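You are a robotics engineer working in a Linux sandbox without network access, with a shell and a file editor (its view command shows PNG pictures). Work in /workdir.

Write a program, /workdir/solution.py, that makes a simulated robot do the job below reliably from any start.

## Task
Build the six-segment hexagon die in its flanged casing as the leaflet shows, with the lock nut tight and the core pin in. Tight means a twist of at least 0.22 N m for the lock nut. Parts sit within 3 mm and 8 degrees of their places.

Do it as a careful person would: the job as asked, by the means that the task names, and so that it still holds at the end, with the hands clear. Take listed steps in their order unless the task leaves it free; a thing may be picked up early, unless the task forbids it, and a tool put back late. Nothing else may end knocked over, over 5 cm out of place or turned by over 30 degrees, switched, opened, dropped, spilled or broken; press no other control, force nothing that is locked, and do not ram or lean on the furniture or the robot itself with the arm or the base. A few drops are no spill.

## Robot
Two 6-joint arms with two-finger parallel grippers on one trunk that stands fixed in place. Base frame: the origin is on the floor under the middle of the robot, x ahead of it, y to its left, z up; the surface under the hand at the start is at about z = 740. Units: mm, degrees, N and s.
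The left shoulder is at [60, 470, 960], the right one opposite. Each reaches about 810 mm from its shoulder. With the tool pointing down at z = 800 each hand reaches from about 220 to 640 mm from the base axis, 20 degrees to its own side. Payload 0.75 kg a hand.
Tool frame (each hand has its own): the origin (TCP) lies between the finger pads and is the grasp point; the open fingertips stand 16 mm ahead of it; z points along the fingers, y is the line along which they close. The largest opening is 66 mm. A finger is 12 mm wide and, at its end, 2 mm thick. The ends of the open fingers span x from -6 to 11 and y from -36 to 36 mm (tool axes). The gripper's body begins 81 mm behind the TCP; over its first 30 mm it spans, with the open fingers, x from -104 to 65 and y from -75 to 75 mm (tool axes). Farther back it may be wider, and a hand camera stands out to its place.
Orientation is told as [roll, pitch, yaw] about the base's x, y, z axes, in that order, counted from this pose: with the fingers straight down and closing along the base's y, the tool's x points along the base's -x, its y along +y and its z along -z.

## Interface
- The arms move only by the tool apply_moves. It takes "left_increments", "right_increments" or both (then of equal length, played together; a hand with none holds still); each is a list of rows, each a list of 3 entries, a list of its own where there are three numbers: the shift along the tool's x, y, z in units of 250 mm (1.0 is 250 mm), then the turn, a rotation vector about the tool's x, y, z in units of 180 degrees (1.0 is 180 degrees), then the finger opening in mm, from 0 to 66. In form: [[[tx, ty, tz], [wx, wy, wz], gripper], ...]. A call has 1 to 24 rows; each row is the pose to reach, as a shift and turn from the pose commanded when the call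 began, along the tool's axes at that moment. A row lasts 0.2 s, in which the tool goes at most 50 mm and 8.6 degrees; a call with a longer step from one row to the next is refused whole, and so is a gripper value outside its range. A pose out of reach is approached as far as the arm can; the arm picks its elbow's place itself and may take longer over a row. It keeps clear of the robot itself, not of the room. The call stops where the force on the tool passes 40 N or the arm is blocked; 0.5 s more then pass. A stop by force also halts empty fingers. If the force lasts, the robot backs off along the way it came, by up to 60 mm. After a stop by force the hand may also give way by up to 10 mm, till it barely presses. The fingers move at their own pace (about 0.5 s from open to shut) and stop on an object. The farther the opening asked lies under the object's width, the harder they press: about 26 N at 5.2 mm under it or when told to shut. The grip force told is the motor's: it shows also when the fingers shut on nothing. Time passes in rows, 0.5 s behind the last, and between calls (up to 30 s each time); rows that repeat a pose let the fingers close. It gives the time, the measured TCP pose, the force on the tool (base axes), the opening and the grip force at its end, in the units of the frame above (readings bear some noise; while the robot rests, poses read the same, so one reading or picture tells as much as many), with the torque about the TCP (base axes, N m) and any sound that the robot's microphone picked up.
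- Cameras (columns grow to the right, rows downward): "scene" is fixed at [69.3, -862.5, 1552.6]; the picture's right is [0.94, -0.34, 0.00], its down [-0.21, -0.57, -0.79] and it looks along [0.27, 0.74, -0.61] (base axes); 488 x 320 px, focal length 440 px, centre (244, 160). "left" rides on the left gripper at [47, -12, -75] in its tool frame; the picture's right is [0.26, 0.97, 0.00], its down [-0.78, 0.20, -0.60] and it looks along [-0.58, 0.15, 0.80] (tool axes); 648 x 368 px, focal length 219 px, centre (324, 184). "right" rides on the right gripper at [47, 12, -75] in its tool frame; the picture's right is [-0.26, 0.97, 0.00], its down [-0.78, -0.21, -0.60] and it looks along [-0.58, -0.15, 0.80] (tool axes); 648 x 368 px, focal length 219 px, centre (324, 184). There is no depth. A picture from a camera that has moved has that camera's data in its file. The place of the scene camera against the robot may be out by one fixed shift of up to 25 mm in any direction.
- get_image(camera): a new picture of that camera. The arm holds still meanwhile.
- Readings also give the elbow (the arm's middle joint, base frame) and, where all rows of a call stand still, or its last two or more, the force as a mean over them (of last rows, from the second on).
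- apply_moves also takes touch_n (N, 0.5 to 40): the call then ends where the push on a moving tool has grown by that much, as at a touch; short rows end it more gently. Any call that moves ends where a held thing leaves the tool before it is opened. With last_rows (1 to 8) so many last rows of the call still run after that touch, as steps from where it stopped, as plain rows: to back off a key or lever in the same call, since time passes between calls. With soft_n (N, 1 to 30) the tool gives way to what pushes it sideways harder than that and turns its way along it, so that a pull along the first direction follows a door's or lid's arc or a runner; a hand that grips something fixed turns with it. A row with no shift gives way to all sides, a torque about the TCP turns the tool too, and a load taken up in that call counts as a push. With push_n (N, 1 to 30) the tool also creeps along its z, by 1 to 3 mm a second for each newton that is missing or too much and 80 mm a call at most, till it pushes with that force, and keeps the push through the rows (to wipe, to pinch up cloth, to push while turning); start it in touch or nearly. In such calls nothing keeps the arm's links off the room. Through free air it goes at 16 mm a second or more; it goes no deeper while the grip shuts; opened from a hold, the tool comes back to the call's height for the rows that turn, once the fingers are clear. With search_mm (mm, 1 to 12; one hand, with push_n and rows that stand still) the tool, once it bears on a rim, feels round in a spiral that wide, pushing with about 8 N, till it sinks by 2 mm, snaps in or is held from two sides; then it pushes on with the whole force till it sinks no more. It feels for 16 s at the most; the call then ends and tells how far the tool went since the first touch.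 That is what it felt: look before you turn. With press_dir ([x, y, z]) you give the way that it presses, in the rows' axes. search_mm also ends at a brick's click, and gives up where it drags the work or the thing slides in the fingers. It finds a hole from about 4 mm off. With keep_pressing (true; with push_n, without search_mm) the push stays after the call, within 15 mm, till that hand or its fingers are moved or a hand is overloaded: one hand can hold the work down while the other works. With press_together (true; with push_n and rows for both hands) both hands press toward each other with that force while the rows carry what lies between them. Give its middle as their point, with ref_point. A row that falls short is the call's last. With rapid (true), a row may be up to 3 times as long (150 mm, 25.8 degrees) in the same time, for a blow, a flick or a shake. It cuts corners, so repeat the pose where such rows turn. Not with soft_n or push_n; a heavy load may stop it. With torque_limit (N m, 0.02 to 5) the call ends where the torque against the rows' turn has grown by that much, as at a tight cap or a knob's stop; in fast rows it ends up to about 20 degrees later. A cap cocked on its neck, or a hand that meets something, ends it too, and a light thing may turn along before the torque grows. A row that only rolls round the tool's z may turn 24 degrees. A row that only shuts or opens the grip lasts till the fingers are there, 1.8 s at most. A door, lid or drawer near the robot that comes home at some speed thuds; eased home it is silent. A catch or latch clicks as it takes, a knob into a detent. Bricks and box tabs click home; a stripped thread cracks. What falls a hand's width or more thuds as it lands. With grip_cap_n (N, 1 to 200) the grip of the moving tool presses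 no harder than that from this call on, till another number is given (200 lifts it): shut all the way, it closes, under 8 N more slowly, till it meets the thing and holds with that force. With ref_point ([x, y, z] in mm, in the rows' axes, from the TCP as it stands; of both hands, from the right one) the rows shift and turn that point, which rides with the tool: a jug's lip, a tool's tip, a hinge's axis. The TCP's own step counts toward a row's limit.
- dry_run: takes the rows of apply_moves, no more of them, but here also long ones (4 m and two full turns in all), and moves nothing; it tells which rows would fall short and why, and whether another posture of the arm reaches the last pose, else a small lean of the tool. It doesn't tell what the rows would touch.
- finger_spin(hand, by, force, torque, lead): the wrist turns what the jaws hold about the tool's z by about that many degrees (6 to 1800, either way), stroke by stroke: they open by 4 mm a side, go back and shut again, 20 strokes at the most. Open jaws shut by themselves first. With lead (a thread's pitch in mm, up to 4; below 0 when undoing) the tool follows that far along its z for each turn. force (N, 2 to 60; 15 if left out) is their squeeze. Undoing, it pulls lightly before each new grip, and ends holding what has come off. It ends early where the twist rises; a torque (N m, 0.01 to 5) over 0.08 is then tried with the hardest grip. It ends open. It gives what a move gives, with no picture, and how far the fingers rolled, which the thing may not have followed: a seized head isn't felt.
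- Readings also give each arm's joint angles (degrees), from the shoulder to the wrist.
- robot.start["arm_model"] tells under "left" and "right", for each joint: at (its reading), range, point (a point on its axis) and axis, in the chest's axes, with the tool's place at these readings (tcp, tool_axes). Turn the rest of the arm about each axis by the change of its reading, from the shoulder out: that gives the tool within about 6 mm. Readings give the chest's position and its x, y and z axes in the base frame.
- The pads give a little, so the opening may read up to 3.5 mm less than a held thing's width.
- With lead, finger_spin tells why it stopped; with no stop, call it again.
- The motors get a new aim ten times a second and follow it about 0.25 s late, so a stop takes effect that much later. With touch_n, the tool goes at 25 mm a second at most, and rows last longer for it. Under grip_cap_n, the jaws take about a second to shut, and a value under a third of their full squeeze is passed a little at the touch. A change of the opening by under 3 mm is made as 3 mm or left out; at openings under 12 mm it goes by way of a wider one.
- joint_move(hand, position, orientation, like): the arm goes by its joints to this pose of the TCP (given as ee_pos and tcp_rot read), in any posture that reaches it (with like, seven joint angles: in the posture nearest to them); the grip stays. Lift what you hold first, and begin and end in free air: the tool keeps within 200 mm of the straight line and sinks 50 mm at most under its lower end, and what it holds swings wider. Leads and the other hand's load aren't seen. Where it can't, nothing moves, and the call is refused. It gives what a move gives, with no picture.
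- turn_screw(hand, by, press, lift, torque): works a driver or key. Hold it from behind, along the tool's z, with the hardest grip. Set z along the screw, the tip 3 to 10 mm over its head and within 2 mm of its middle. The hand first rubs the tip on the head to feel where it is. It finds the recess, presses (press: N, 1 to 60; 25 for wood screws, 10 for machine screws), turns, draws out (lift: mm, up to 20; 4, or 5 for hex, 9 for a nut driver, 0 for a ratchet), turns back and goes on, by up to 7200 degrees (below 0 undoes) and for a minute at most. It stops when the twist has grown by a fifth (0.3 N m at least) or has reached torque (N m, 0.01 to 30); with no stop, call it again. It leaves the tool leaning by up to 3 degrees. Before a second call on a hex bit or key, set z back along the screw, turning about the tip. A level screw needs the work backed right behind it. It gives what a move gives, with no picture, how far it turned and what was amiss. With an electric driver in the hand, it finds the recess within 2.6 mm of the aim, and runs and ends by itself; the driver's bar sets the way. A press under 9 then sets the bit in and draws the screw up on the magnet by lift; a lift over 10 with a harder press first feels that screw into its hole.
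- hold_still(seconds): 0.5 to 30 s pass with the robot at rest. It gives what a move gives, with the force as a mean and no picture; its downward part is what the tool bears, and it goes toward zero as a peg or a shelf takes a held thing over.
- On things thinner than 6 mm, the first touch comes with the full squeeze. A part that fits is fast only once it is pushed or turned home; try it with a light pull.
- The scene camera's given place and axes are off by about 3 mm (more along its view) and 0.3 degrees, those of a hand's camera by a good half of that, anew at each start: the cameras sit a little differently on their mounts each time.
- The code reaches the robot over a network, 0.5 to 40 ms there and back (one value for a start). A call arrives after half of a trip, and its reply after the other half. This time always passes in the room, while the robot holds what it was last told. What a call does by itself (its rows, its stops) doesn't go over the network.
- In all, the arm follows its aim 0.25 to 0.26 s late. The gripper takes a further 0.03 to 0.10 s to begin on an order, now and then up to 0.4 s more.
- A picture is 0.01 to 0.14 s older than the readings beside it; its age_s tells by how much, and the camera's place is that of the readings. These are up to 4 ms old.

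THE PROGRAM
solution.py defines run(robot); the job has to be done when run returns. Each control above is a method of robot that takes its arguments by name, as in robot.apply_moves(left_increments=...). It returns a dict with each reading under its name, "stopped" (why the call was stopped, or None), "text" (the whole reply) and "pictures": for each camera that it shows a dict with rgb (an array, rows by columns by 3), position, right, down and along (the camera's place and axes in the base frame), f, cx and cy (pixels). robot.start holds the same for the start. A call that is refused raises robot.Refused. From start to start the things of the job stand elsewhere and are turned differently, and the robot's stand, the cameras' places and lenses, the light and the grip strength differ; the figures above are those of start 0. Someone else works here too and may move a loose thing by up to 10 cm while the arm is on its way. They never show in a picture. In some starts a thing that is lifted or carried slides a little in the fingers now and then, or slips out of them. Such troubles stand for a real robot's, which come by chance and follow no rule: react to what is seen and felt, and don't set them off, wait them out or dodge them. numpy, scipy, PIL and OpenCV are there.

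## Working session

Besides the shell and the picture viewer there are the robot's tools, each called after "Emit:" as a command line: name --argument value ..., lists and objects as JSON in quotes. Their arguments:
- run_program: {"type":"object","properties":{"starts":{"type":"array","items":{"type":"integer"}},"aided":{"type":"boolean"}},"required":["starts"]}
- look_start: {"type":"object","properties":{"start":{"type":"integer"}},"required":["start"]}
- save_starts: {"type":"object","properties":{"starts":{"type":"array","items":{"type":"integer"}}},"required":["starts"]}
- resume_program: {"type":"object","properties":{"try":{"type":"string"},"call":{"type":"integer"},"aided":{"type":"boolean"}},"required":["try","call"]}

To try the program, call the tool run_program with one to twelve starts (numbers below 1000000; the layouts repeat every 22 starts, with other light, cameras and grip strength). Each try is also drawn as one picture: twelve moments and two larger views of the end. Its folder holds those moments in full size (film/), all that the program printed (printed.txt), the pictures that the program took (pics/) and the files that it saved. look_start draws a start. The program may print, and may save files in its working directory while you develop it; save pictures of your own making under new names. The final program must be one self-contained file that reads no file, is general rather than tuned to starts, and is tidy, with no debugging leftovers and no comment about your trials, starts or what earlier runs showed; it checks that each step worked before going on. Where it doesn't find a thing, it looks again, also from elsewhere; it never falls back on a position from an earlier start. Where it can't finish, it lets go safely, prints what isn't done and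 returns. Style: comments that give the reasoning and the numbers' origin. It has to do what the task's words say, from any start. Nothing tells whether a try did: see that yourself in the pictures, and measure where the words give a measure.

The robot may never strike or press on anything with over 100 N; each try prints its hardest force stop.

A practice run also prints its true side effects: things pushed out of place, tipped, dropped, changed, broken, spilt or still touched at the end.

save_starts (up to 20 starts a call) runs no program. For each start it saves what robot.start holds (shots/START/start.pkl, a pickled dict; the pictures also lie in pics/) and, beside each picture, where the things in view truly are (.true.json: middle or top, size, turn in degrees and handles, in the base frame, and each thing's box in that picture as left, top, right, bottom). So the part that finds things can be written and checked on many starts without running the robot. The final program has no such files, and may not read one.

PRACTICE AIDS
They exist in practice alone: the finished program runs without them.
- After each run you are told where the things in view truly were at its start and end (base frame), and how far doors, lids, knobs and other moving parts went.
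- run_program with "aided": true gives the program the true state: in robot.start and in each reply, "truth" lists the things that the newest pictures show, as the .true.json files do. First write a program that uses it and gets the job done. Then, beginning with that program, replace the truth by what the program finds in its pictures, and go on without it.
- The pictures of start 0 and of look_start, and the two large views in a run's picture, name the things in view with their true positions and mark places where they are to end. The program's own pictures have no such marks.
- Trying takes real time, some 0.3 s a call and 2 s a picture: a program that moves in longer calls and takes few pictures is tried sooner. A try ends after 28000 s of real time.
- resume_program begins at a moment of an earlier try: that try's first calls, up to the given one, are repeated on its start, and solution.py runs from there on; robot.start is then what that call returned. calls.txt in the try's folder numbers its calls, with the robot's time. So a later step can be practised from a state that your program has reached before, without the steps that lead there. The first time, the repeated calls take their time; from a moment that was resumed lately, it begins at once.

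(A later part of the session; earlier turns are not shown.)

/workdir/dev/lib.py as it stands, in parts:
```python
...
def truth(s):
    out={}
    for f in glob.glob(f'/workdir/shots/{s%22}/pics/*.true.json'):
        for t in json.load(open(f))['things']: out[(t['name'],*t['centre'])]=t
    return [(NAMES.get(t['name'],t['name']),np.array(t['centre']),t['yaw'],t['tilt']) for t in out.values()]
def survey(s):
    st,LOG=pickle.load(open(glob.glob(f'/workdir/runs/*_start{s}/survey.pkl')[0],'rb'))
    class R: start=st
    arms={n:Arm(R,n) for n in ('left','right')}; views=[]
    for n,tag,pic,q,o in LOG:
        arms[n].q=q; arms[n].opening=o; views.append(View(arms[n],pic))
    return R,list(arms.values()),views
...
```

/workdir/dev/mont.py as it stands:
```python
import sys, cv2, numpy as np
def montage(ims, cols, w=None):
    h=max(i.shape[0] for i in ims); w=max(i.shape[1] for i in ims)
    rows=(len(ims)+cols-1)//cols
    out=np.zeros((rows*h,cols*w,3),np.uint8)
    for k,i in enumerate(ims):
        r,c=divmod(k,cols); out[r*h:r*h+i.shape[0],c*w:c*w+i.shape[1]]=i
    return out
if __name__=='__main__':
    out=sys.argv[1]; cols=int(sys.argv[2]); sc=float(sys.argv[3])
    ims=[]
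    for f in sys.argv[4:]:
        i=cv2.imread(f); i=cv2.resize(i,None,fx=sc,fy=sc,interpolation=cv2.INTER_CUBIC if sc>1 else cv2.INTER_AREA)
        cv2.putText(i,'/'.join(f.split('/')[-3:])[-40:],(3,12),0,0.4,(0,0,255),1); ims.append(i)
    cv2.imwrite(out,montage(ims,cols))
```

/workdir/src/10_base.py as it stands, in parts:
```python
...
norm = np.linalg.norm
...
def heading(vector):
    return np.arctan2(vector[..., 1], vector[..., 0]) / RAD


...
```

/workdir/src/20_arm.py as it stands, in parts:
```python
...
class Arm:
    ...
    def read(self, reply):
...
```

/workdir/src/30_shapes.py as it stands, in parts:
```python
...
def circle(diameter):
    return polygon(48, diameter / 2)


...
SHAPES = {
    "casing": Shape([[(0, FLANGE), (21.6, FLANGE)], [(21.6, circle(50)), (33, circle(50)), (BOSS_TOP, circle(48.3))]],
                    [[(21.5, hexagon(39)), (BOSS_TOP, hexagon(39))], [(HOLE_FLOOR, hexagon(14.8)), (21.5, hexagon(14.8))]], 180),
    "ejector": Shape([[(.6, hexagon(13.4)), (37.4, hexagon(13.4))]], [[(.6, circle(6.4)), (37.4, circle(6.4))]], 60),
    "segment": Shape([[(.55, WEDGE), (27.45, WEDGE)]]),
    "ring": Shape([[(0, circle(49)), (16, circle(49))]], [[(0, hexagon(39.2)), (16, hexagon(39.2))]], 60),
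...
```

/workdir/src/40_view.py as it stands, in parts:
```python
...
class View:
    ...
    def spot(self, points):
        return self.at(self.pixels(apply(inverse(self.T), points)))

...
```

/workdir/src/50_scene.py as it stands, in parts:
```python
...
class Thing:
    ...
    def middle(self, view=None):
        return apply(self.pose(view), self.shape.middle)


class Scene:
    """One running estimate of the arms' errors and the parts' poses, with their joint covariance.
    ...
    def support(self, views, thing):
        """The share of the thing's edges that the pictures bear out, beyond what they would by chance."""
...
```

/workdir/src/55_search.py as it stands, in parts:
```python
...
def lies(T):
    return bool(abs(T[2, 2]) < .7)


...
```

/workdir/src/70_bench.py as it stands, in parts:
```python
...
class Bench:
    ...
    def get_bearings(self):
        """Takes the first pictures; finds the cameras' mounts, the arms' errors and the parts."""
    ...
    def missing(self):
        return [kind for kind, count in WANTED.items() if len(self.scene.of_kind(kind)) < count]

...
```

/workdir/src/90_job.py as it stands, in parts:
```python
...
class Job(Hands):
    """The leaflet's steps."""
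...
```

```bash
cd /workdir && cat > /tmp/v5.py <<'E'
exec(open('/workdir/dev/lib.py').read())
R,arms,views=survey(17)
ims=[]
for v in views:
    if v.arm.name=='right':
        r,c=v.spot(np.array([617,-125,759.])); im=v.rgb[:,:,::-1].copy(); cv2.circle(im,(int(c),int(r)),25,(0,0,255),1); ims.append(cv2.resize(im,None,fx=.75,fy=.75,interpolation=cv2.INTER_AREA))
cv2.imwrite('/workdir/v/a.png',montage(ims,3))
E
python3 /tmp/v5.py
```

```text
(no output)
```

View /workdir/v/a.png

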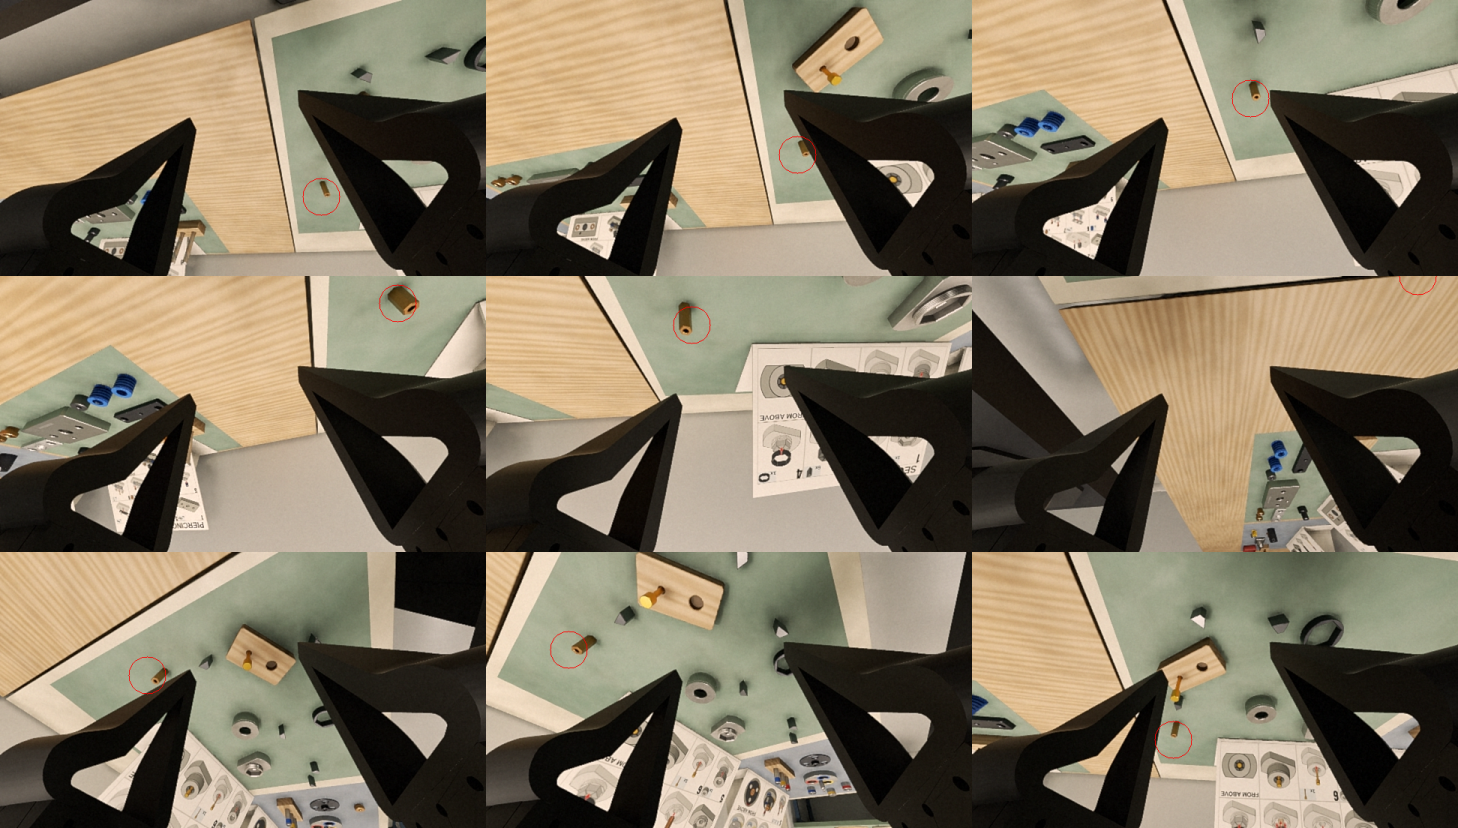

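```bash
cd /workdir && cat > dev/an13.py <<'E'
# offline: get_bearings on stored surveys; close looks are not available
exec(open('/workdir/dev/lib.py').read())
import re
def fulltruth(s):
    tr=[t for t in truth(s) if t[0] in SHAPES]
    return tr
def bear(s,verbose=True):
    R,arms,views=survey(s); job=Job(R); job.arms=arms; job.scene=Scene(arms); tr=fulltruth(s)
    for a in arms: a.resync=lambda:None
    job.park=lambda a:None; job.survey=lambda shift=0:views; looks=[]
    def look_at(p,d,sides): looks.append(p); return []
    job.look_at=look_at; t0=time.time(); msgs=[]
    insp=job.inspect
    def inspect(v,thing):
        n=len(looks); insp(v,thing); m=thing.middle(); near=min(tr,key=lambda t:norm(t[1]-m))
        ok=near[0]==thing.kind and norm(near[1]-m)<22
        msgs.append('%s%s%s%.2f%s'%(thing.kind[:3],'L'*lies(thing.local),'+' if ok else '!(%d,%d)'%tuple(m[:2]),job.scene.support(v,thing),'c'*(len(looks)>n)))
        if ok and thing not in job.scene.things and len(looks)>n: job.scene.things.append(thing); job.mirages.pop()
    job.inspect=inspect; stock=job.take_stock
    def take_stock(*a): msgs.append('first %d |'%len(job.scene.things)); stock(*a)
    job.take_stock=take_stock
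    job.get_bearings()
    bad=[(t.kind,t.middle().round().tolist()) for t in job.scene.things if not any(k==t.kind and norm(c-t.middle())<22 for k,c,_,_ in tr)]
    sup=[job.scene.support(views,t) for t in job.scene.things]
    print(s,'%.0fs'%(time.time()-t0),' '.join(msgs),'MISSING %s'%job.missing() if job.missing() else '','UNKNOWN %s'%bad if bad else '','sup %.2f %.2f'%(min(sup),np.median(sup)),'leaf (%d,%d) %d'%(*job.leaflet[:2,3],heading(job.leaflet[:3,0])),flush=True)
    return job,views,tr
if __name__=='__main__':
    for s in map(int,sys.argv[1:]): bear(s)
E
export OMP_NUM_THREADS=1 OPENBLAS_NUM_THREADS=1; (timeout 560 python3 dev/an13.py 17 15 12 19 13 16 0 1 2 > /tmp/a.txt 2>&1 & timeout 560 python3 dev/an13.py 3 4 5 6 7 8 9 10 > /tmp/b.txt 2>&1; wait); cat /tmp/a.txt /tmp/b.txt | cut -c1-420 | head -50
```

```text
17 221s first 3 | seg+0.64c rin+0.66 nut+0.58c segL!(537,196)0.61c segL!(535,210)0.55c seg!(242,159)0.61c ejeL!(561,454)0.47c segL!(539,489)0.46c MISSING ['ejector', 'segment', 'pin']  sup 0.47 0.49 leaf (666,192) 3
15 234s first 0 | nut+0.66 rin+0.71 eje+0.78 pinL!(327,-164)0.61c pinL!(435,-160)0.58c pinL!(473,-159)0.60c segL!(254,-156)0.55c pinL!(343,-164)0.60c pin+0.50c seg!(224,-164)0.66 segL!(451,-164)0.48c MISSING ['casing', 'segment'] UNKNOWN [('segment', [224.0, -164.0, 754.0])] sup 0.30 0.56 leaf (642,128) 4
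3 140s first 10 | seg+0.77   sup 0.70 0.76 leaf (690,128) 10
4 42s first 11 |  UNKNOWN [('block', [634.0, -88.0, 753.0])] sup 0.72 0.80 leaf (690,84) 2
5 129s first 9 | seg+0.86 eje+0.81  UNKNOWN [('block', [636.0, -100.0, 753.0])] sup 0.75 0.85 leaf (678,200) 2
6 76s first 10 | ejeL+0.83c   sup 0.70 0.82 leaf (638,8) -3
7 96s first 9 | seg+0.76 segL!(314,-309)0.43c seg+0.74   sup 0.57 0.66 leaf (698,16) 9
8 32s first 11 |   sup 0.64 0.75 leaf (662,76) 1
```

```bash
cd /workdir && wc -l src/*.py && cat src/10_base.py src/20_arm.py
```

```text
   93 src/10_base.py
  225 src/20_arm.py
  112 src/30_shapes.py
  150 src/40_view.py
  197 src/50_scene.py
  159 src/55_search.py
   86 src/60_grips.py
  244 src/70_bench.py
  156 src/80_hands.py
  400 src/90_job.py
 1822 total
"""Builds the six-segment hexagon die: casing, ejector, segments, clamp ring, lock nut, core pin.

Units are mm and degrees; poses are 4 x 4 matrices, in the base frame unless said otherwise.
"""
import copy
import functools

import cv2
import numpy as np
from scipy.ndimage import maximum_filter
from scipy.optimize import least_squares
from scipy.spatial import ConvexHull
from scipy.spatial.transform import Rotation

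TABLE = 740.0                       # height of the bench, from the robot's description
UP = np.array([0.0, 0.0, 1.0])
DOWN = np.diag([-1.0, 1.0, -1.0])   # the tool's axes at roll = pitch = yaw = 0
RAD = np.pi / 180
norm = np.linalg.norm


class Trouble(Exception):
    """A step did not work; the caller may try it again."""


# ---------------------------------------------------------------------------- geometry

def rot(vector):
    return Rotation.from_rotvec(np.asarray(vector, float) * RAD).as_matrix()


def rotvec(R):
    return Rotation.from_matrix(R).as_rotvec() / RAD


def about(axis, angle):
    """Turn about the x, y or z axis (0, 1, 2), for one angle or many."""
    c, s = np.cos(angle * RAD), np.sin(angle * RAD)
    i, j = (axis + 1) % 3, (axis + 2) % 3
    R = np.zeros(np.shape(angle) + (3, 3))
    R[..., axis, axis], R[..., i, i], R[..., i, j], R[..., j, i], R[..., j, j] = 1, c, -s, s, c
    return R


def pose(p=(0, 0, 0), R=None):
    T = np.eye(4)
    T[:3, 3] = p
    if R is not None:
        T[:3, :3] = R
    return T


def inverse(T):
    return pose(-T[:3, :3].T @ T[:3, 3], T[:3, :3].T)


def apply(T, points):
    return np.asarray(points, float) @ T[:3, :3].T + T[:3, 3]


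def step_pose(x):
    """The pose of a shift x[:3] and a rotation vector x[3:]."""
    return pose(x[:3], rot(x[3:]))


def pose_step(T):
    return np.r_[T[:3, 3], rotvec(T[:3, :3])]


def raised(T, height):
    return pose(height * UP) @ T


def wrap(angle, period=360.0):
    return (angle + period / 2) % period - period / 2


def heading(vector):
    return np.arctan2(vector[..., 1], vector[..., 0]) / RAD


def off_line(points, a, b):
    """The level distance of points from the line between a and b; any of the three may be many."""
    p, line = (points - a)[..., :2], (b - a)[..., :2]
    share = np.clip((p * line).sum(-1) / ((line * line).sum(-1) + 1e-9), 0, 1)
    return norm(p - share[..., None] * line, axis=-1)


def tool_axes(yaw, lean=0.0):
    """Fingers down and turned by yaw; lean swings them about their closing line, ahead if positive."""
    return about(2, yaw) @ about(1, -lean) @ DOWN


# ---------------------------------------------------------------------------- the arms

LINK_TO_TOOL = np.array([[0.0, 0, 1], [0, 1, 0], [-1, 0, 0]])
UPPER_ARM_KINK = 11.31              # the elbow stands 60 mm ahead of the 300 mm upper arm
# How far the true arm may differ from its readings (one standard deviation): six joint offsets,
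# the shoulder's shift and tilt, two link lengths, the droop of three joints per metre of lever,
# and the hand's shift and turn.
ARM_SPREAD = np.array([2, 2, 2, 4, 3, 2, 6, 6, 6, .4, .4, 2, 2, 1.5, 1.5, 1, 2, 2, 2, .3, .3, .3])
# Joint friction as a dead band, measured by rocking the joints: its half width, how far gravity
# shifts its middle per metre of lever, and the scatter of a joint's resting place.
SLACK = np.array([.3, .85, .25, .12, .12, .3])
SAG = np.array([0, 2.3, 2.2, 0, 0, 0])
SCATTER = np.array([.1, .15, .25, .12, .22, .12])


class Arm:
    """One arm: its kinematics, what has been learned about their errors, and its moves.

    Joint friction acts as a dead band: a joint comes to rest `slack` short of its aim, around
    a `sag` that gravity sets. Every aim is corrected for both, and each free move refines them.
    """

    def __init__(self, robot, name):
        self.robot, self.name = robot, name
        self.side = 1 if name == "left" else -1
        model = robot.start["arm_model"][name]
        points = np.array(model["point"])
        self.shoulder = points[1] + robot.start["chest position"]
        self.links = (norm(points[3] - points[1]), norm(points[5] - points[3]),
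                      norm(model["tcp"] - points[5]))
        self.limits = np.array(model["range"])[[0, 1, 3, 4, 5, 6]]
        self.errors, self.wobble = np.zeros(len(ARM_SPREAD)), np.zeros(6)
        self.slack, self.extra_sag = SLACK.copy(), np.zeros(6)
        self.doubt = np.array([np.diag([.1 + s / 7, k / 3]) ** 2 for s, k in zip(SAG, SLACK)])     # of those two
        self.grip, self.held = 66.0, None
        self.q = np.array(model["at"])[[0, 1, 3, 4, 5, 6]] * [-self.side, 1, 1, -self.side, 1, -self.side]
        self.read(robot.start)
        self.aim = self.q.copy()
        camera = robot.start["pictures"][name]
        self.mount = inverse(self.forward(self.q)) @ camera_pose(camera)

    # -- kinematics; the left arm's mirrored joints are counted like the right arm's

    def forward(self, q, stretch=(0, 0)):
        upper, fore, hand = self.links
        a, b = (q[1] + UPPER_ARM_KINK) * RAD, (q[1] + q[2]) * RAD
        upper, fore = upper + stretch[0], fore + stretch[1]
        waist = about(2, q[0])
        wrist = waist @ [upper * np.sin(a) + fore * np.sin(b), 0, upper * np.cos(a) + fore * np.cos(b)]
        R = waist @ about(1, q[1] + q[2] - 90) @ about(0, q[3]) @ about(1, q[4]) @ about(0, q[5])
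        return pose(self.shoulder + wrist + hand * R[:, 0], R @ LINK_TO_TOOL)

    def solve(self, T, stretch=(0, 0)):
        """Joint angles for a pose or many, elbow up; beyond reach the arm just points there."""
        upper, fore, hand = self.links + np.r_[stretch, 0]
        w = T[..., :3, 3] - hand * T[..., :3, 2] - self.shoulder
        bend = np.arccos(np.clip(((w * w).sum(-1) - upper ** 2 - fore ** 2) / (2 * upper * fore), -1, 1))
        a = np.arctan2(norm(w[..., :2], axis=-1), w[..., 2]) - np.arctan2(fore * np.sin(bend), upper + fore * np.cos(bend))
        R = about(1, 90 - (a + bend) / RAD) @ about(2, -heading(w)) @ T[..., :3, :3] @ LINK_TO_TOOL.T
        wrist = (np.arctan2(R[..., 1, 0], -R[..., 2, 0]), np.arccos(np.clip(R[..., 0, 0], -1, 1)),
                 np.arctan2(R[..., 0, 1], R[..., 0, 2]))
        return np.stack([heading(w) * RAD, a, bend, *wrist], -1) / RAD + [0, -UPPER_ARM_KINK, UPPER_ARM_KINK, 0, 0, 0]

    def levers(self, q):
        """How far the tool stands out from the joints that bear it, in metres."""
        upper, fore, hand = np.sin(np.array([q[..., 1] + UPPER_ARM_KINK, q[..., 1] + q[..., 2], q[..., [1, 2, 4]].sum(-1)]) * RAD)
        a, b, c = upper * self.links[0], fore * self.links[1], hand * self.links[2]
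        return np.stack([0 * a, a + b + c, b + c, 0 * a, c, 0 * a], -1) / 1000

    def sag(self, q):
        return SAG * self.levers(q) + self.extra_sag

    def flaws(self, errors=None, wobble=None):
        """The errors, as the shoulder's step, joint offsets, droops, longer links and the hand's step."""
        e = self.errors if errors is None else errors
        tilt = about(0, e[9]) @ about(1, e[10])
        hand = e[16:22] + (self.wobble if wobble is None else wobble)
        return (pose(self.shoulder + e[6:9] - tilt @ self.shoulder, tilt), e[:6], np.array([0, e[13], e[14], 0, e[15], 0]),
                e[11:13], pose(hand[:3], about(0, hand[3]) @ about(1, hand[4]) @ about(2, hand[5])))

    def true_pose(self, q=None, errors=None, wobble=None):
        """Where the tool truly is at these joint readings."""
        q = self.q if q is None else q
        shoulder, offsets, droops, longer, hand = self.flaws(errors, wobble)
        return shoulder @ self.forward(q + offsets + droops * self.levers(q), longer) @ hand

    def readings(self, T):
        """The joint readings at which the tool truly is at T, and the strain: the distance from the
        shoulder to the wrist, which is infinite where the joints can't go."""
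        shoulder, offsets, droops, longer, hand = self.flaws()
        q = bent = self.solve(inverse(shoulder) @ T @ inverse(hand), longer)
        for _ in range(3):
            q = bent - offsets - droops * self.levers(q)
        bend = np.maximum(np.minimum(q, bent)[..., 2] - UPPER_ARM_KINK, 0) * RAD
        strain = np.hypot(self.links[0] + self.links[1] * np.cos(bend), self.links[1] * np.sin(bend))
        inside = (q > self.limits[:, 0] + 5) & (q < self.limits[:, 1] - [5, 2, 5, 5, 5, 5])
        return q, np.where(inside.all(-1) & (q[..., 4] > 12), strain, np.inf)

    def joints_for(self, T, spare=2.0):
        """Those readings, or None if T can't be reached with so much to spare."""
        q, strain = self.readings(T)
        return q if strain < self.links[0] + self.links[1] - spare else None

    # -- moves

    def read(self, reply):
        self.reply = reply
        R = Rotation.from_euler("xyz", reply[self.name + "_tcp_rot"], degrees=True).as_matrix() @ DOWN
        q = self.solve(pose(reply[self.name + "_ee_pos"], R))
        self.q = self.q + wrap(q - self.q)
        self.q[5] = -self.side * reply[self.name + "_joint angles"][6] + wrap(
            q[5] + self.side * reply[self.name + "_joint angles"][6])
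        self.opening = reply[self.name + "_opening"]

    def resync(self):
        """Give the arm a known aim again, where it stands; needed after a call that changed the aim."""
        self.aim = self.q - self.sag(self.q)
        T = self.forward(self.aim)
        angles = Rotation.from_matrix(T[:3, :3] @ DOWN).as_euler("xyz", degrees=True)
        try:
            self.read(self.robot.joint_move(hand=self.name, position=T[:3, 3].tolist(), orientation=angles.tolist()))
        except self.robot.Refused:
            pass                    # The aim is then off by the dead band at most, which `sag` takes up.

    def send(self, aims, **options):
        """Play these joint aims, one to a row; a step too long for a row is split."""
        poses, last = [], self.aim
        for aim in aims:
            step = pose_step(inverse(self.forward(last)) @ self.forward(aim))
            n = int(max(norm(step[:3]) / 46, norm(step[3:]) / 8.2)) + 1
            poses += [self.forward(last + (aim - last) * (k + 1) / n) for k in range(n)]
            last = aim
        origin = self.forward(self.aim)
        for i in range(0, len(poses), 20):      # 20 rows turn by less than half a circle
            steps = [pose_step(inverse(origin) @ T) for T in poses[i:i + 20]]
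            rows = [[(s[:3] / 250).tolist(), (s[3:] / 180).tolist(), float(self.grip)] for s in steps]
            reply = self.robot.apply_moves(**{self.name + "_increments": rows}, **options)
            self.read(reply)
            origin = poses[i + len(rows) - 1]
            if reply["stopped"] or "short by" in reply["text"]:
                self.resync()
                raise Trouble("the %s arm's move ended early (%s)" % (self.name, reply["stopped"] or "fell short"))
        self.aim = last

    def follow(self, path, free=True):
        """Lead the joints through these readings, each aim set beyond its dead band.

        The last aim lies in the middle of the band, so that the joints don't creep on. `free`
        says that the tool touches nothing, so that what is missing at the end is the joints' own doing.
        """
        start, last, way, aims = self.q, self.q, np.zeros(6), []
        for q in path:
            moving = np.abs(q - last) > .02
            way = np.where(moving, np.sign(q - last), way)
            last = np.where(moving, q, last)
            aims.append(last - self.sag(last) + way * self.slack)
        self.send(aims + [aims[-1], last - self.sag(last)])
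        self.doubt[:, 0, 0] += (.02 + .03 * SAG) ** 2 * (.3 + norm((last - start)[:5]) / 5)
        for j in np.flatnonzero(free & (way != 0) & (np.abs(self.q - start) > .1)):
            h = np.array([1, -way[j]])      # a Kalman filter for the joint's sag and slack
            gain = self.doubt[j] @ h / (h @ self.doubt[j] @ h + SCATTER[j] ** 2)
            self.doubt[j] -= np.outer(gain, h @ self.doubt[j])
            self.extra_sag[j] += gain[0] * (self.q - last)[j]
            self.slack[j] = np.clip(self.slack[j] + gain[1] * (self.q - last)[j], .03, 2)

    def line(self, start, goal, speed=200.0):
        """Joint readings, one to a row, for a straight move that eases out so that the joints don't coast."""
        A, B = self.forward(start), self.forward(goal)
        swing = np.arccos(np.clip(A[:3, 2] @ B[:3, 2], -1, 1)) / RAD
        roll = abs((goal - start) @ [-1, 0, 0, 0, 0, 1])
        rows = max(norm(B[:3, 3] - A[:3, 3]) / (.2 * speed), np.hypot(swing, roll) / 7.5)
        n = 3
        while True:
            pace = np.minimum(np.minimum(.5 * np.arange(1, n + 1), 12 / speed * np.arange(n, 0, -1) ** 2), 1)
            if pace.sum() >= rows:
                break
            n += 1
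        path = []
        for f in np.cumsum(pace) / pace.sum():
            # The roll is led as a joint, so it never takes the way through its end stop.
            z = (1 - f) * A[:3, 2] + f * B[:3, 2]
            z /= norm(z)
            y = np.cross(z, [1, 0, 0]) if abs(z[0]) < .8 else np.cross(z, [0, 1, 0])
            y /= norm(y)
            q = self.solve(pose((1 - f) * A[:3, 3] + f * B[:3, 3], np.c_[np.cross(y, z), y, z]))
            q[5] = (1 - f) * start[5] + f * goal[5]
            path.append(q)
        return path

    def move(self, T, speed=200.0, free=True):
        """Go straight to the true pose T."""
        goal = self.joints_for(T)
        if goal is None:
            raise Trouble("out of the %s arm's reach" % self.name)
        self.follow(self.line(self.q, goal, speed), free)

    def miss(self, T):
        """The shift and turn that lead from the tool's true pose to T."""
        now = self.true_pose()
        return np.r_[T[:3, 3] - now[:3, 3], rotvec(T[:3, :3] @ now[:3, :3].T)]

    def settle(self, T, within=1.0, tries=3):
        """Creep closer to T. Every move scatters by about a millimetre, so it may take a few."""
        for _ in range(tries):
            miss = self.miss(T)
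            if norm(miss[:2]) < within and abs(miss[2]) < 1.3 * within and norm(miss[3:]) < .6 + within / 2:
                return
            self.move(T, 30)

    def fingers(self, opening):
        self.grip = opening
        self.send([self.aim] * 4)

    def roll(self, by, rate, **options):
        """Turns the wrist by `rate` degrees a row; still rows before that let a push build up.
        Gives the torque against tightening at the end, or None after a stop. The aim is lost."""
        angles = np.sign(by) * np.clip((np.arange(round(abs(by) / rate) + 5) - 2) * rate, 0, abs(by))
        rows = [[[0, 0, 0], [0, 0, float(angle) / 180], float(self.grip)] for angle in angles]
        self.read(self.robot.apply_moves(**{self.name + "_increments": rows}, **options))
        return None if self.reply["stopped"] else self.reply[self.name + "_torque"][2]


def camera_pose(picture):
    axes = np.c_[picture["right"], picture["down"], picture["along"]]
    return pose(picture["position"], Rotation.from_matrix(axes).as_matrix())
```

```bash
cd /workdir && cat src/30_shapes.py src/40_view.py
```

```text
# ---------------------------------------------------------------------------- shapes

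def polygon(corners, radius, first=0.0):
    angles = (first + np.arange(corners) * 360 / corners) * RAD
    return radius * np.c_[np.cos(angles), np.sin(angles)]


def circle(diameter):
    return polygon(48, diameter / 2)


def hexagon(across_flats):
    return polygon(6, across_flats / np.sqrt(3), 30)


def oblong(x, y):
    return np.array([[-x, -y], [x, -y], [x, y], [-x, y]]) / 2


def level(outline, z):
    return np.c_[outline, np.full(len(outline), float(z))]


class Shape:
    """A part as a camera sees it: points along its edges, and convex cells that may hide them.

    `solids` and `hollows` are stacks of (height, outline); the origin is the middle of the foot.
    The shape looks the same after a turn by `period`. Below the height `dark`, a hollow shows no edges.
    """

    def __init__(self, solids, hollows=(), period=360, dark=0):
        self.period, self.cells, self.views, edges = period, [], {}, []
        for stack, sign in [(s, 1) for s in solids] + [(h, -1) for h in hollows]:
            rims = [level(outline, z) for z, outline in stack]
            for rim in rims:
                edges += [(a, b, 0 * a, 0 * a) for a, b in zip(rim, np.roll(rim, -1, 0)) if sign > 0 or a[2] >= dark]
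            for low, high in zip(rims, rims[1:]):
                faces = np.cross(np.roll(low, -1, 0) - low, high - low)
                faces /= norm(faces, axis=1)[:, None]
                self.cells.append((np.r_[faces, [-UP, UP]], np.r_[(faces * low).sum(1), -low[0, 2], high[0, 2]], sign))
                for a, b, m, n in zip(low, high, faces, np.roll(faces, 1, 0)):
                    smooth = m @ n > .97        # such an edge shows only as part of the outline
                    edges += [(a, b, m * smooth, n * smooth)] * bool(sign > 0 or a[2] >= dark)
        rows = []
        for a, b, m, n in edges:
            count = int(round(norm(b - a) / 1.3)) or int(a[2] == b[2])
            rows += [(a + (b - a) * (k + .5) / count, (b - a) / count, m, n) for k in range(count)]
        self.points, self.tangents, self.faces, self.next_faces = np.array(rows).transpose(1, 0, 2)
        self.hull = np.concatenate([level(outline, z) for stack in solids for z, outline in stack])
        self.height = self.hull[:, 2].max()
        self.middle = (self.hull.min(0) + self.hull.max(0)) / 2
        self.radius = norm(self.hull - self.middle, axis=1).max()

    def hides(self, points, eye):
        """Whether the lines from these points to the eye pass through the material."""
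        rays, inside = eye - points, 0
        for faces, offsets, sign in self.cells:
            rate = rays @ faces.T
            reach = (offsets - points @ faces.T) / np.where(np.abs(rate) < 1e-9, 1e-9, rate)
            leave = np.where(rate > -1e-9, reach, 1).min(1, initial=1)
            enter = np.where(rate > -1e-9, 0, reach).max(1, initial=0)
            inside = inside + sign * np.maximum(leave - enter, 0)
        return inside * norm(rays, axis=1) > .4

    def edges(self, eye):
        """The edge points and their tangents that are in sight of the eye."""
        rays = eye - self.points
        i = np.flatnonzero((rays * self.faces).sum(1) * (rays * self.next_faces).sum(1) <= 0)
        i = i[~self.hides(self.points[i], eye)]
        return self.points[i], self.tangents[i]

    def sketch(self, eye):
        """About 60 of those points, remembered for each direction of view."""
        way = (eye - self.middle) / norm(eye - self.middle)
        key = tuple(np.rint(way * 8))
        if key not in self.views:
            points, tangents = self.edges(self.middle + 250 * np.array(key) / norm(key))
            weight = np.cumsum(norm(np.cross(tangents, way), axis=1))
            i = np.unique(np.searchsorted(weight, (np.arange(60) + .5) / 60 * weight[-1]))
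            self.views[key] = points[i], tangents[i]
        return self.views[key]


# The parts' sizes were measured in the hand cameras' pictures. A small chamfer shows as one edge.
SEGMENT_SEAT = 12.9                 # from the die's axis to the middle of a seated segment
HOLE_FLOOR, POCKET_FLOOR, BOSS_TOP = 8.0, 22.0, 34.0
WEDGE = np.array([[-5.95, -3.7], [5.95, -10.6], [5.95, 10.6], [-5.95, 3.7]])     # the die's axis lies along -x
FLANGE = np.r_[polygon(72, 46, 2.5)[np.abs(polygon(72, 46, 2.5)[:, 1]) < 28], oblong(71.2, 58.3)]
FLANGE = FLANGE[np.argsort(np.arctan2(FLANGE[:, 1], FLANGE[:, 0]))]
SHAPES = {
    "casing": Shape([[(0, FLANGE), (21.6, FLANGE)], [(21.6, circle(50)), (33, circle(50)), (BOSS_TOP, circle(48.3))]],
                    [[(21.5, hexagon(39)), (BOSS_TOP, hexagon(39))], [(HOLE_FLOOR, hexagon(14.8)), (21.5, hexagon(14.8))]], 180),
    "ejector": Shape([[(.6, hexagon(13.4)), (37.4, hexagon(13.4))]], [[(.6, circle(6.4)), (37.4, circle(6.4))]], 60),
    "segment": Shape([[(.55, WEDGE), (27.45, WEDGE)]]),
    "ring": Shape([[(0, circle(49)), (16, circle(49))]], [[(0, hexagon(39.2)), (16, hexagon(39.2))]], 60),
    "nut": Shape([[(0, circle(58)), (30, circle(58))]],
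                 [[(0, circle(51)), (24, circle(51))], [(24, circle(25)), (30, circle(25))]], 0, 25),
    "pin": Shape([[(0, circle(6)), (53, circle(6))], [(53, circle(12)), (66, circle(12))]], period=0),
    "block": Shape([[(0, oblong(98, 56)), (26, oblong(98, 56))]], period=180),
}

# A finger in the tool frame, its pad at y = 0 and its back towards +y: a wedge, and a bulge at its root.
FINGER = np.array([[-.9, -.2, 16.1], [8.4, -.2, 16.1], [-.9, 2.6, 16.1], [8.4, 2.6, 16.1],
                   [-27.8, 7.0, -60], [24.2, 7.0, -60], [24.2, 34.4, -60], [-27.8, 34.4, -60]])
FEELER = FINGER + [0, 0, 2] * (FINGER[:, 2:] > 0)       # the tips touch 2 mm ahead of what the camera shows of them
FINGER_ROOT = np.array([[x, y, z] for x in (-26, 23) for y, z in ((8, -45), (8, -75), (50, -75), (46, -48), (36, -38), (26, -38))], float)


def on_finger(points, side, opening):
    return (points + [0, opening / 2, 0]) * [1, side, 1]


# ---------------------------------------------------------------------------- pictures

class View:
    """A hand camera's picture, and the arm's readings at that time."""

    def __init__(self, arm, picture):
        self.arm, self.q, self.opening = arm, arm.q.copy(), arm.opening
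        self.wobble = np.zeros(6)       # the hand's pose beyond what the arm's errors explain
        self.f, self.centre = picture["f"], np.array([picture["cx"], picture["cy"]]) - .5
        self.take(picture["rgb"])
        self.update()
        self.cover()

    def take(self, rgb):
        self.rgb, self.size = rgb, np.array(rgb.shape[1::-1])
        # The root evens out the grain, and lets edges on dark parts count.
        self.tone = cv2.GaussianBlur(16 * np.sqrt(rgb.astype(np.float32) + 6), (0, 0), .6)

    def cover(self):
        """Marks the pixels that the fingers take up, and the picture's rim."""
        self.covered, self.marks = np.zeros(self.rgb.shape[:2], np.uint8), None
        for side in (1, -1):
            for hull in (FINGER, FINGER_ROOT):
                pixels = self.pixels(apply(inverse(self.arm.mount), on_finger(hull, side, self.opening)))
                cv2.fillConvexPoly(self.covered, cv2.convexHull(np.rint(pixels).astype(np.int32)), 1)
        self.covered = cv2.dilate(self.covered, np.ones((5, 5), np.uint8))
        self.covered[[0, 1, 2, -3, -2, -1]] = self.covered[:, [0, 1, 2, -3, -2, -1]] = 1

    def update(self):
        self.tool = self.arm.true_pose(self.q, wobble=self.wobble)
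        self.T = self.tool @ self.arm.mount

    def pixels(self, points):
        """Projects points given in the camera's frame."""
        return points[..., :2] / np.maximum(points[..., 2:], 1) * self.f + self.centre

    def at(self, pixels):
        """Index of these pixels in the picture; those outside fall on its rim, which is covered."""
        i = np.rint(np.clip(pixels, 0, self.size - 1)).astype(int)
        return i[..., 1], i[..., 0]

    def spot(self, points):
        return self.at(self.pixels(apply(inverse(self.T), points)))

    def sees(self, points, within=480):
        return (self.covered[self.spot(points)] == 0) & (norm(points - self.T[:3, 3], axis=-1) < within)

    def project_edges(self, points, tangents):
        """Pixels, normals and lengths in the picture of edge points given in the camera's frame."""
        pixels = self.pixels(points)
        along = self.pixels(points + tangents / 2) - self.pixels(points - tangents / 2)
        length = norm(along, axis=-1) + 1e-9
        return pixels, along[..., ::-1] * [1, -1] / length[..., None], length

    def crossings(self, pixels, normals, reach):
        """Along each normal, the offsets of the picture's edges and their weights (0 to 1)."""
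        offsets = np.arange(-reach - 1, reach + 1.01, .5)
        profile = 0
        for shift, share in ((-1.3, .3), (0, .4), (1.3, .3)):
            line = (pixels + shift * normals[:, ::-1] * [-1, 1])[:, None] + normals[:, None] * offsets[:, None]
            profile = profile + share * cv2.remap(self.tone, line.astype(np.float32), None, cv2.INTER_CUBIC,
                                                  borderMode=cv2.BORDER_REPLICATE)
        slope = norm(profile[:, 2:] - profile[:, :-2], axis=2)
        a, b, c = slope[:, :-2], slope[:, 1:-1], slope[:, 2:]
        peak = (b > a) & (b >= c)
        return (offsets[2:-2] + .25 * peak * (a - c) / np.minimum(a - 2 * b + c, -1e-6),
                peak * b * b / (b * b + 12 ** 2))       # grain alone gives slopes of about 4

    def edge_marks(self):
        """For eight directions, how much more of an edge runs that way at each pixel than the other ways."""
        if self.marks is None:
            soft = cv2.GaussianBlur(self.tone, (0, 0), .7)
            dx, dy = cv2.Sobel(soft, -1, 1, 0) / 8, cv2.Sobel(soft, -1, 0, 1) / 8
            xx, xy, yy = (dx * dx).sum(2), (dx * dy).sum(2), (dy * dy).sum(2)
            turns = np.arange(8, dtype=np.float32)[:, None, None] * np.pi / 4
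            across = np.maximum((xx - yy) * np.cos(turns) + 2 * xy * np.sin(turns), 0)
            marks = across / (xx + yy + 8 ** 2)
            self.marks = ((marks - .5 * marks.mean(0)) * (self.covered == 0)).astype(np.float16)
            self.near_edges = cv2.blur(marks.max(0) * (self.covered == 0), (17, 17)) > .1
        return self.marks

    def busy(self):
        """The pixels that have edges within a part's width."""
        self.edge_marks()
        return self.near_edges

    def hues(self):
        """Green over red and green over blue, as logarithms, and the logarithm of the brightness."""
        logs = np.log(cv2.GaussianBlur(self.rgb.astype(np.float32), (0, 0), 1) + 8)
        return logs[..., 1] - logs[..., 0], logs[..., 1] - logs[..., 2], logs.mean(2)

    def mat(self):
        """The pixels of the green mat: large smooth patches of the picture's usual green."""
        red, blue, light = self.hues()
        slope = np.hypot(cv2.Sobel(light, -1, 1, 0), cv2.Sobel(light, -1, 0, 1)) / 8
        green = (red > .08) & (blue > 0) & (slope < .01) & (light > 4) & (self.covered == 0)
        if green.sum() < 1000:
            return np.zeros_like(green)
        usual = np.median(red[green]), np.median(blue[green])
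        like = (np.hypot(red - usual[0], blue - usual[1]) < .6 * np.hypot(usual[0], usual[1] / 2)) & (slope < .035)
        like &= self.covered == 0
        _, labels, stats, _ = cv2.connectedComponentsWithStats(like.astype(np.uint8), connectivity=4)
        return (stats[:, cv2.CC_STAT_AREA] > 1000)[labels] & like

    def islands(self):
        """Rays (in the camera's frame) to whatever stands free on the mat, and its solid angles."""
        things = cv2.erode((~self.mat() | (self.covered > 0)).astype(np.uint8), np.ones((3, 3), np.uint8))
        count, labels, stats, middles = cv2.connectedComponentsWithStats(things)
        keep = np.setdiff1d(np.flatnonzero(stats[:, cv2.CC_STAT_AREA] > 30), np.r_[0, labels[self.covered > 0]])
        rays = np.c_[(middles[keep] - self.centre) / self.f, np.ones(len(keep))]
        length = norm(rays, axis=1)
        return rays / length[:, None], stats[keep, cv2.CC_STAT_AREA] / self.f ** 2 / length ** 3


def ground(T, rays, height=TABLE):
    """Where a camera's rays meet a level plane."""
    rays = rays @ T[:3, :3].T
    return T[:3, 3] + rays * ((height - T[2, 3]) / np.minimum(rays[..., 2:], -.05))


def fit_mount(arm, views):
    """Finds how the camera sits on the hand, from the outline of the open fingers.

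    In the median of the views the fingers stay sharp and the room behind them is wiped out.
    """
    view = copy.copy(views[0])
    view.take(np.median([v.rgb for v in views], axis=0))
    points, tangents = [], []
    for side in (1, -1):
        corners = on_finger(FINGER, side, view.opening)
        for a, b, shares in ((3, 6, (.04, .5)), (0, 4, (.04, .5)), (0, 1, (.2, .8))):
            tangents += [(corners[b] - corners[a]) / norm(corners[b] - corners[a])] * 14
            points += [corners[a] + (corners[b] - corners[a]) * f for f in np.linspace(*shares, 14)]

    def outline(x):
        T = inverse(arm.mount @ step_pose(x * [1.3, 1.3, 1.3, .1, .1, .1]))
        return view.project_edges(apply(T, points), tangents @ T[:3, :3].T)[:2]

    x = np.zeros(6)
    for reach in (12, 7, 4, 2):
        pixels, normals = outline(x)
        offsets, strengths = view.crossings(pixels, normals, reach)
        goal = pixels + normals * offsets[np.arange(len(pixels)), strengths.argmax(1), None]
        x = least_squares(lambda x: np.r_[np.arcsinh(((outline(x)[0] - goal) * normals).sum(1) / .3) / 2, x], x).x
    arm.mount = arm.mount @ step_pose(x * [1.3, 1.3, 1.3, .1, .1, .1])
    for view in views:
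        view.update()
        view.cover()
```

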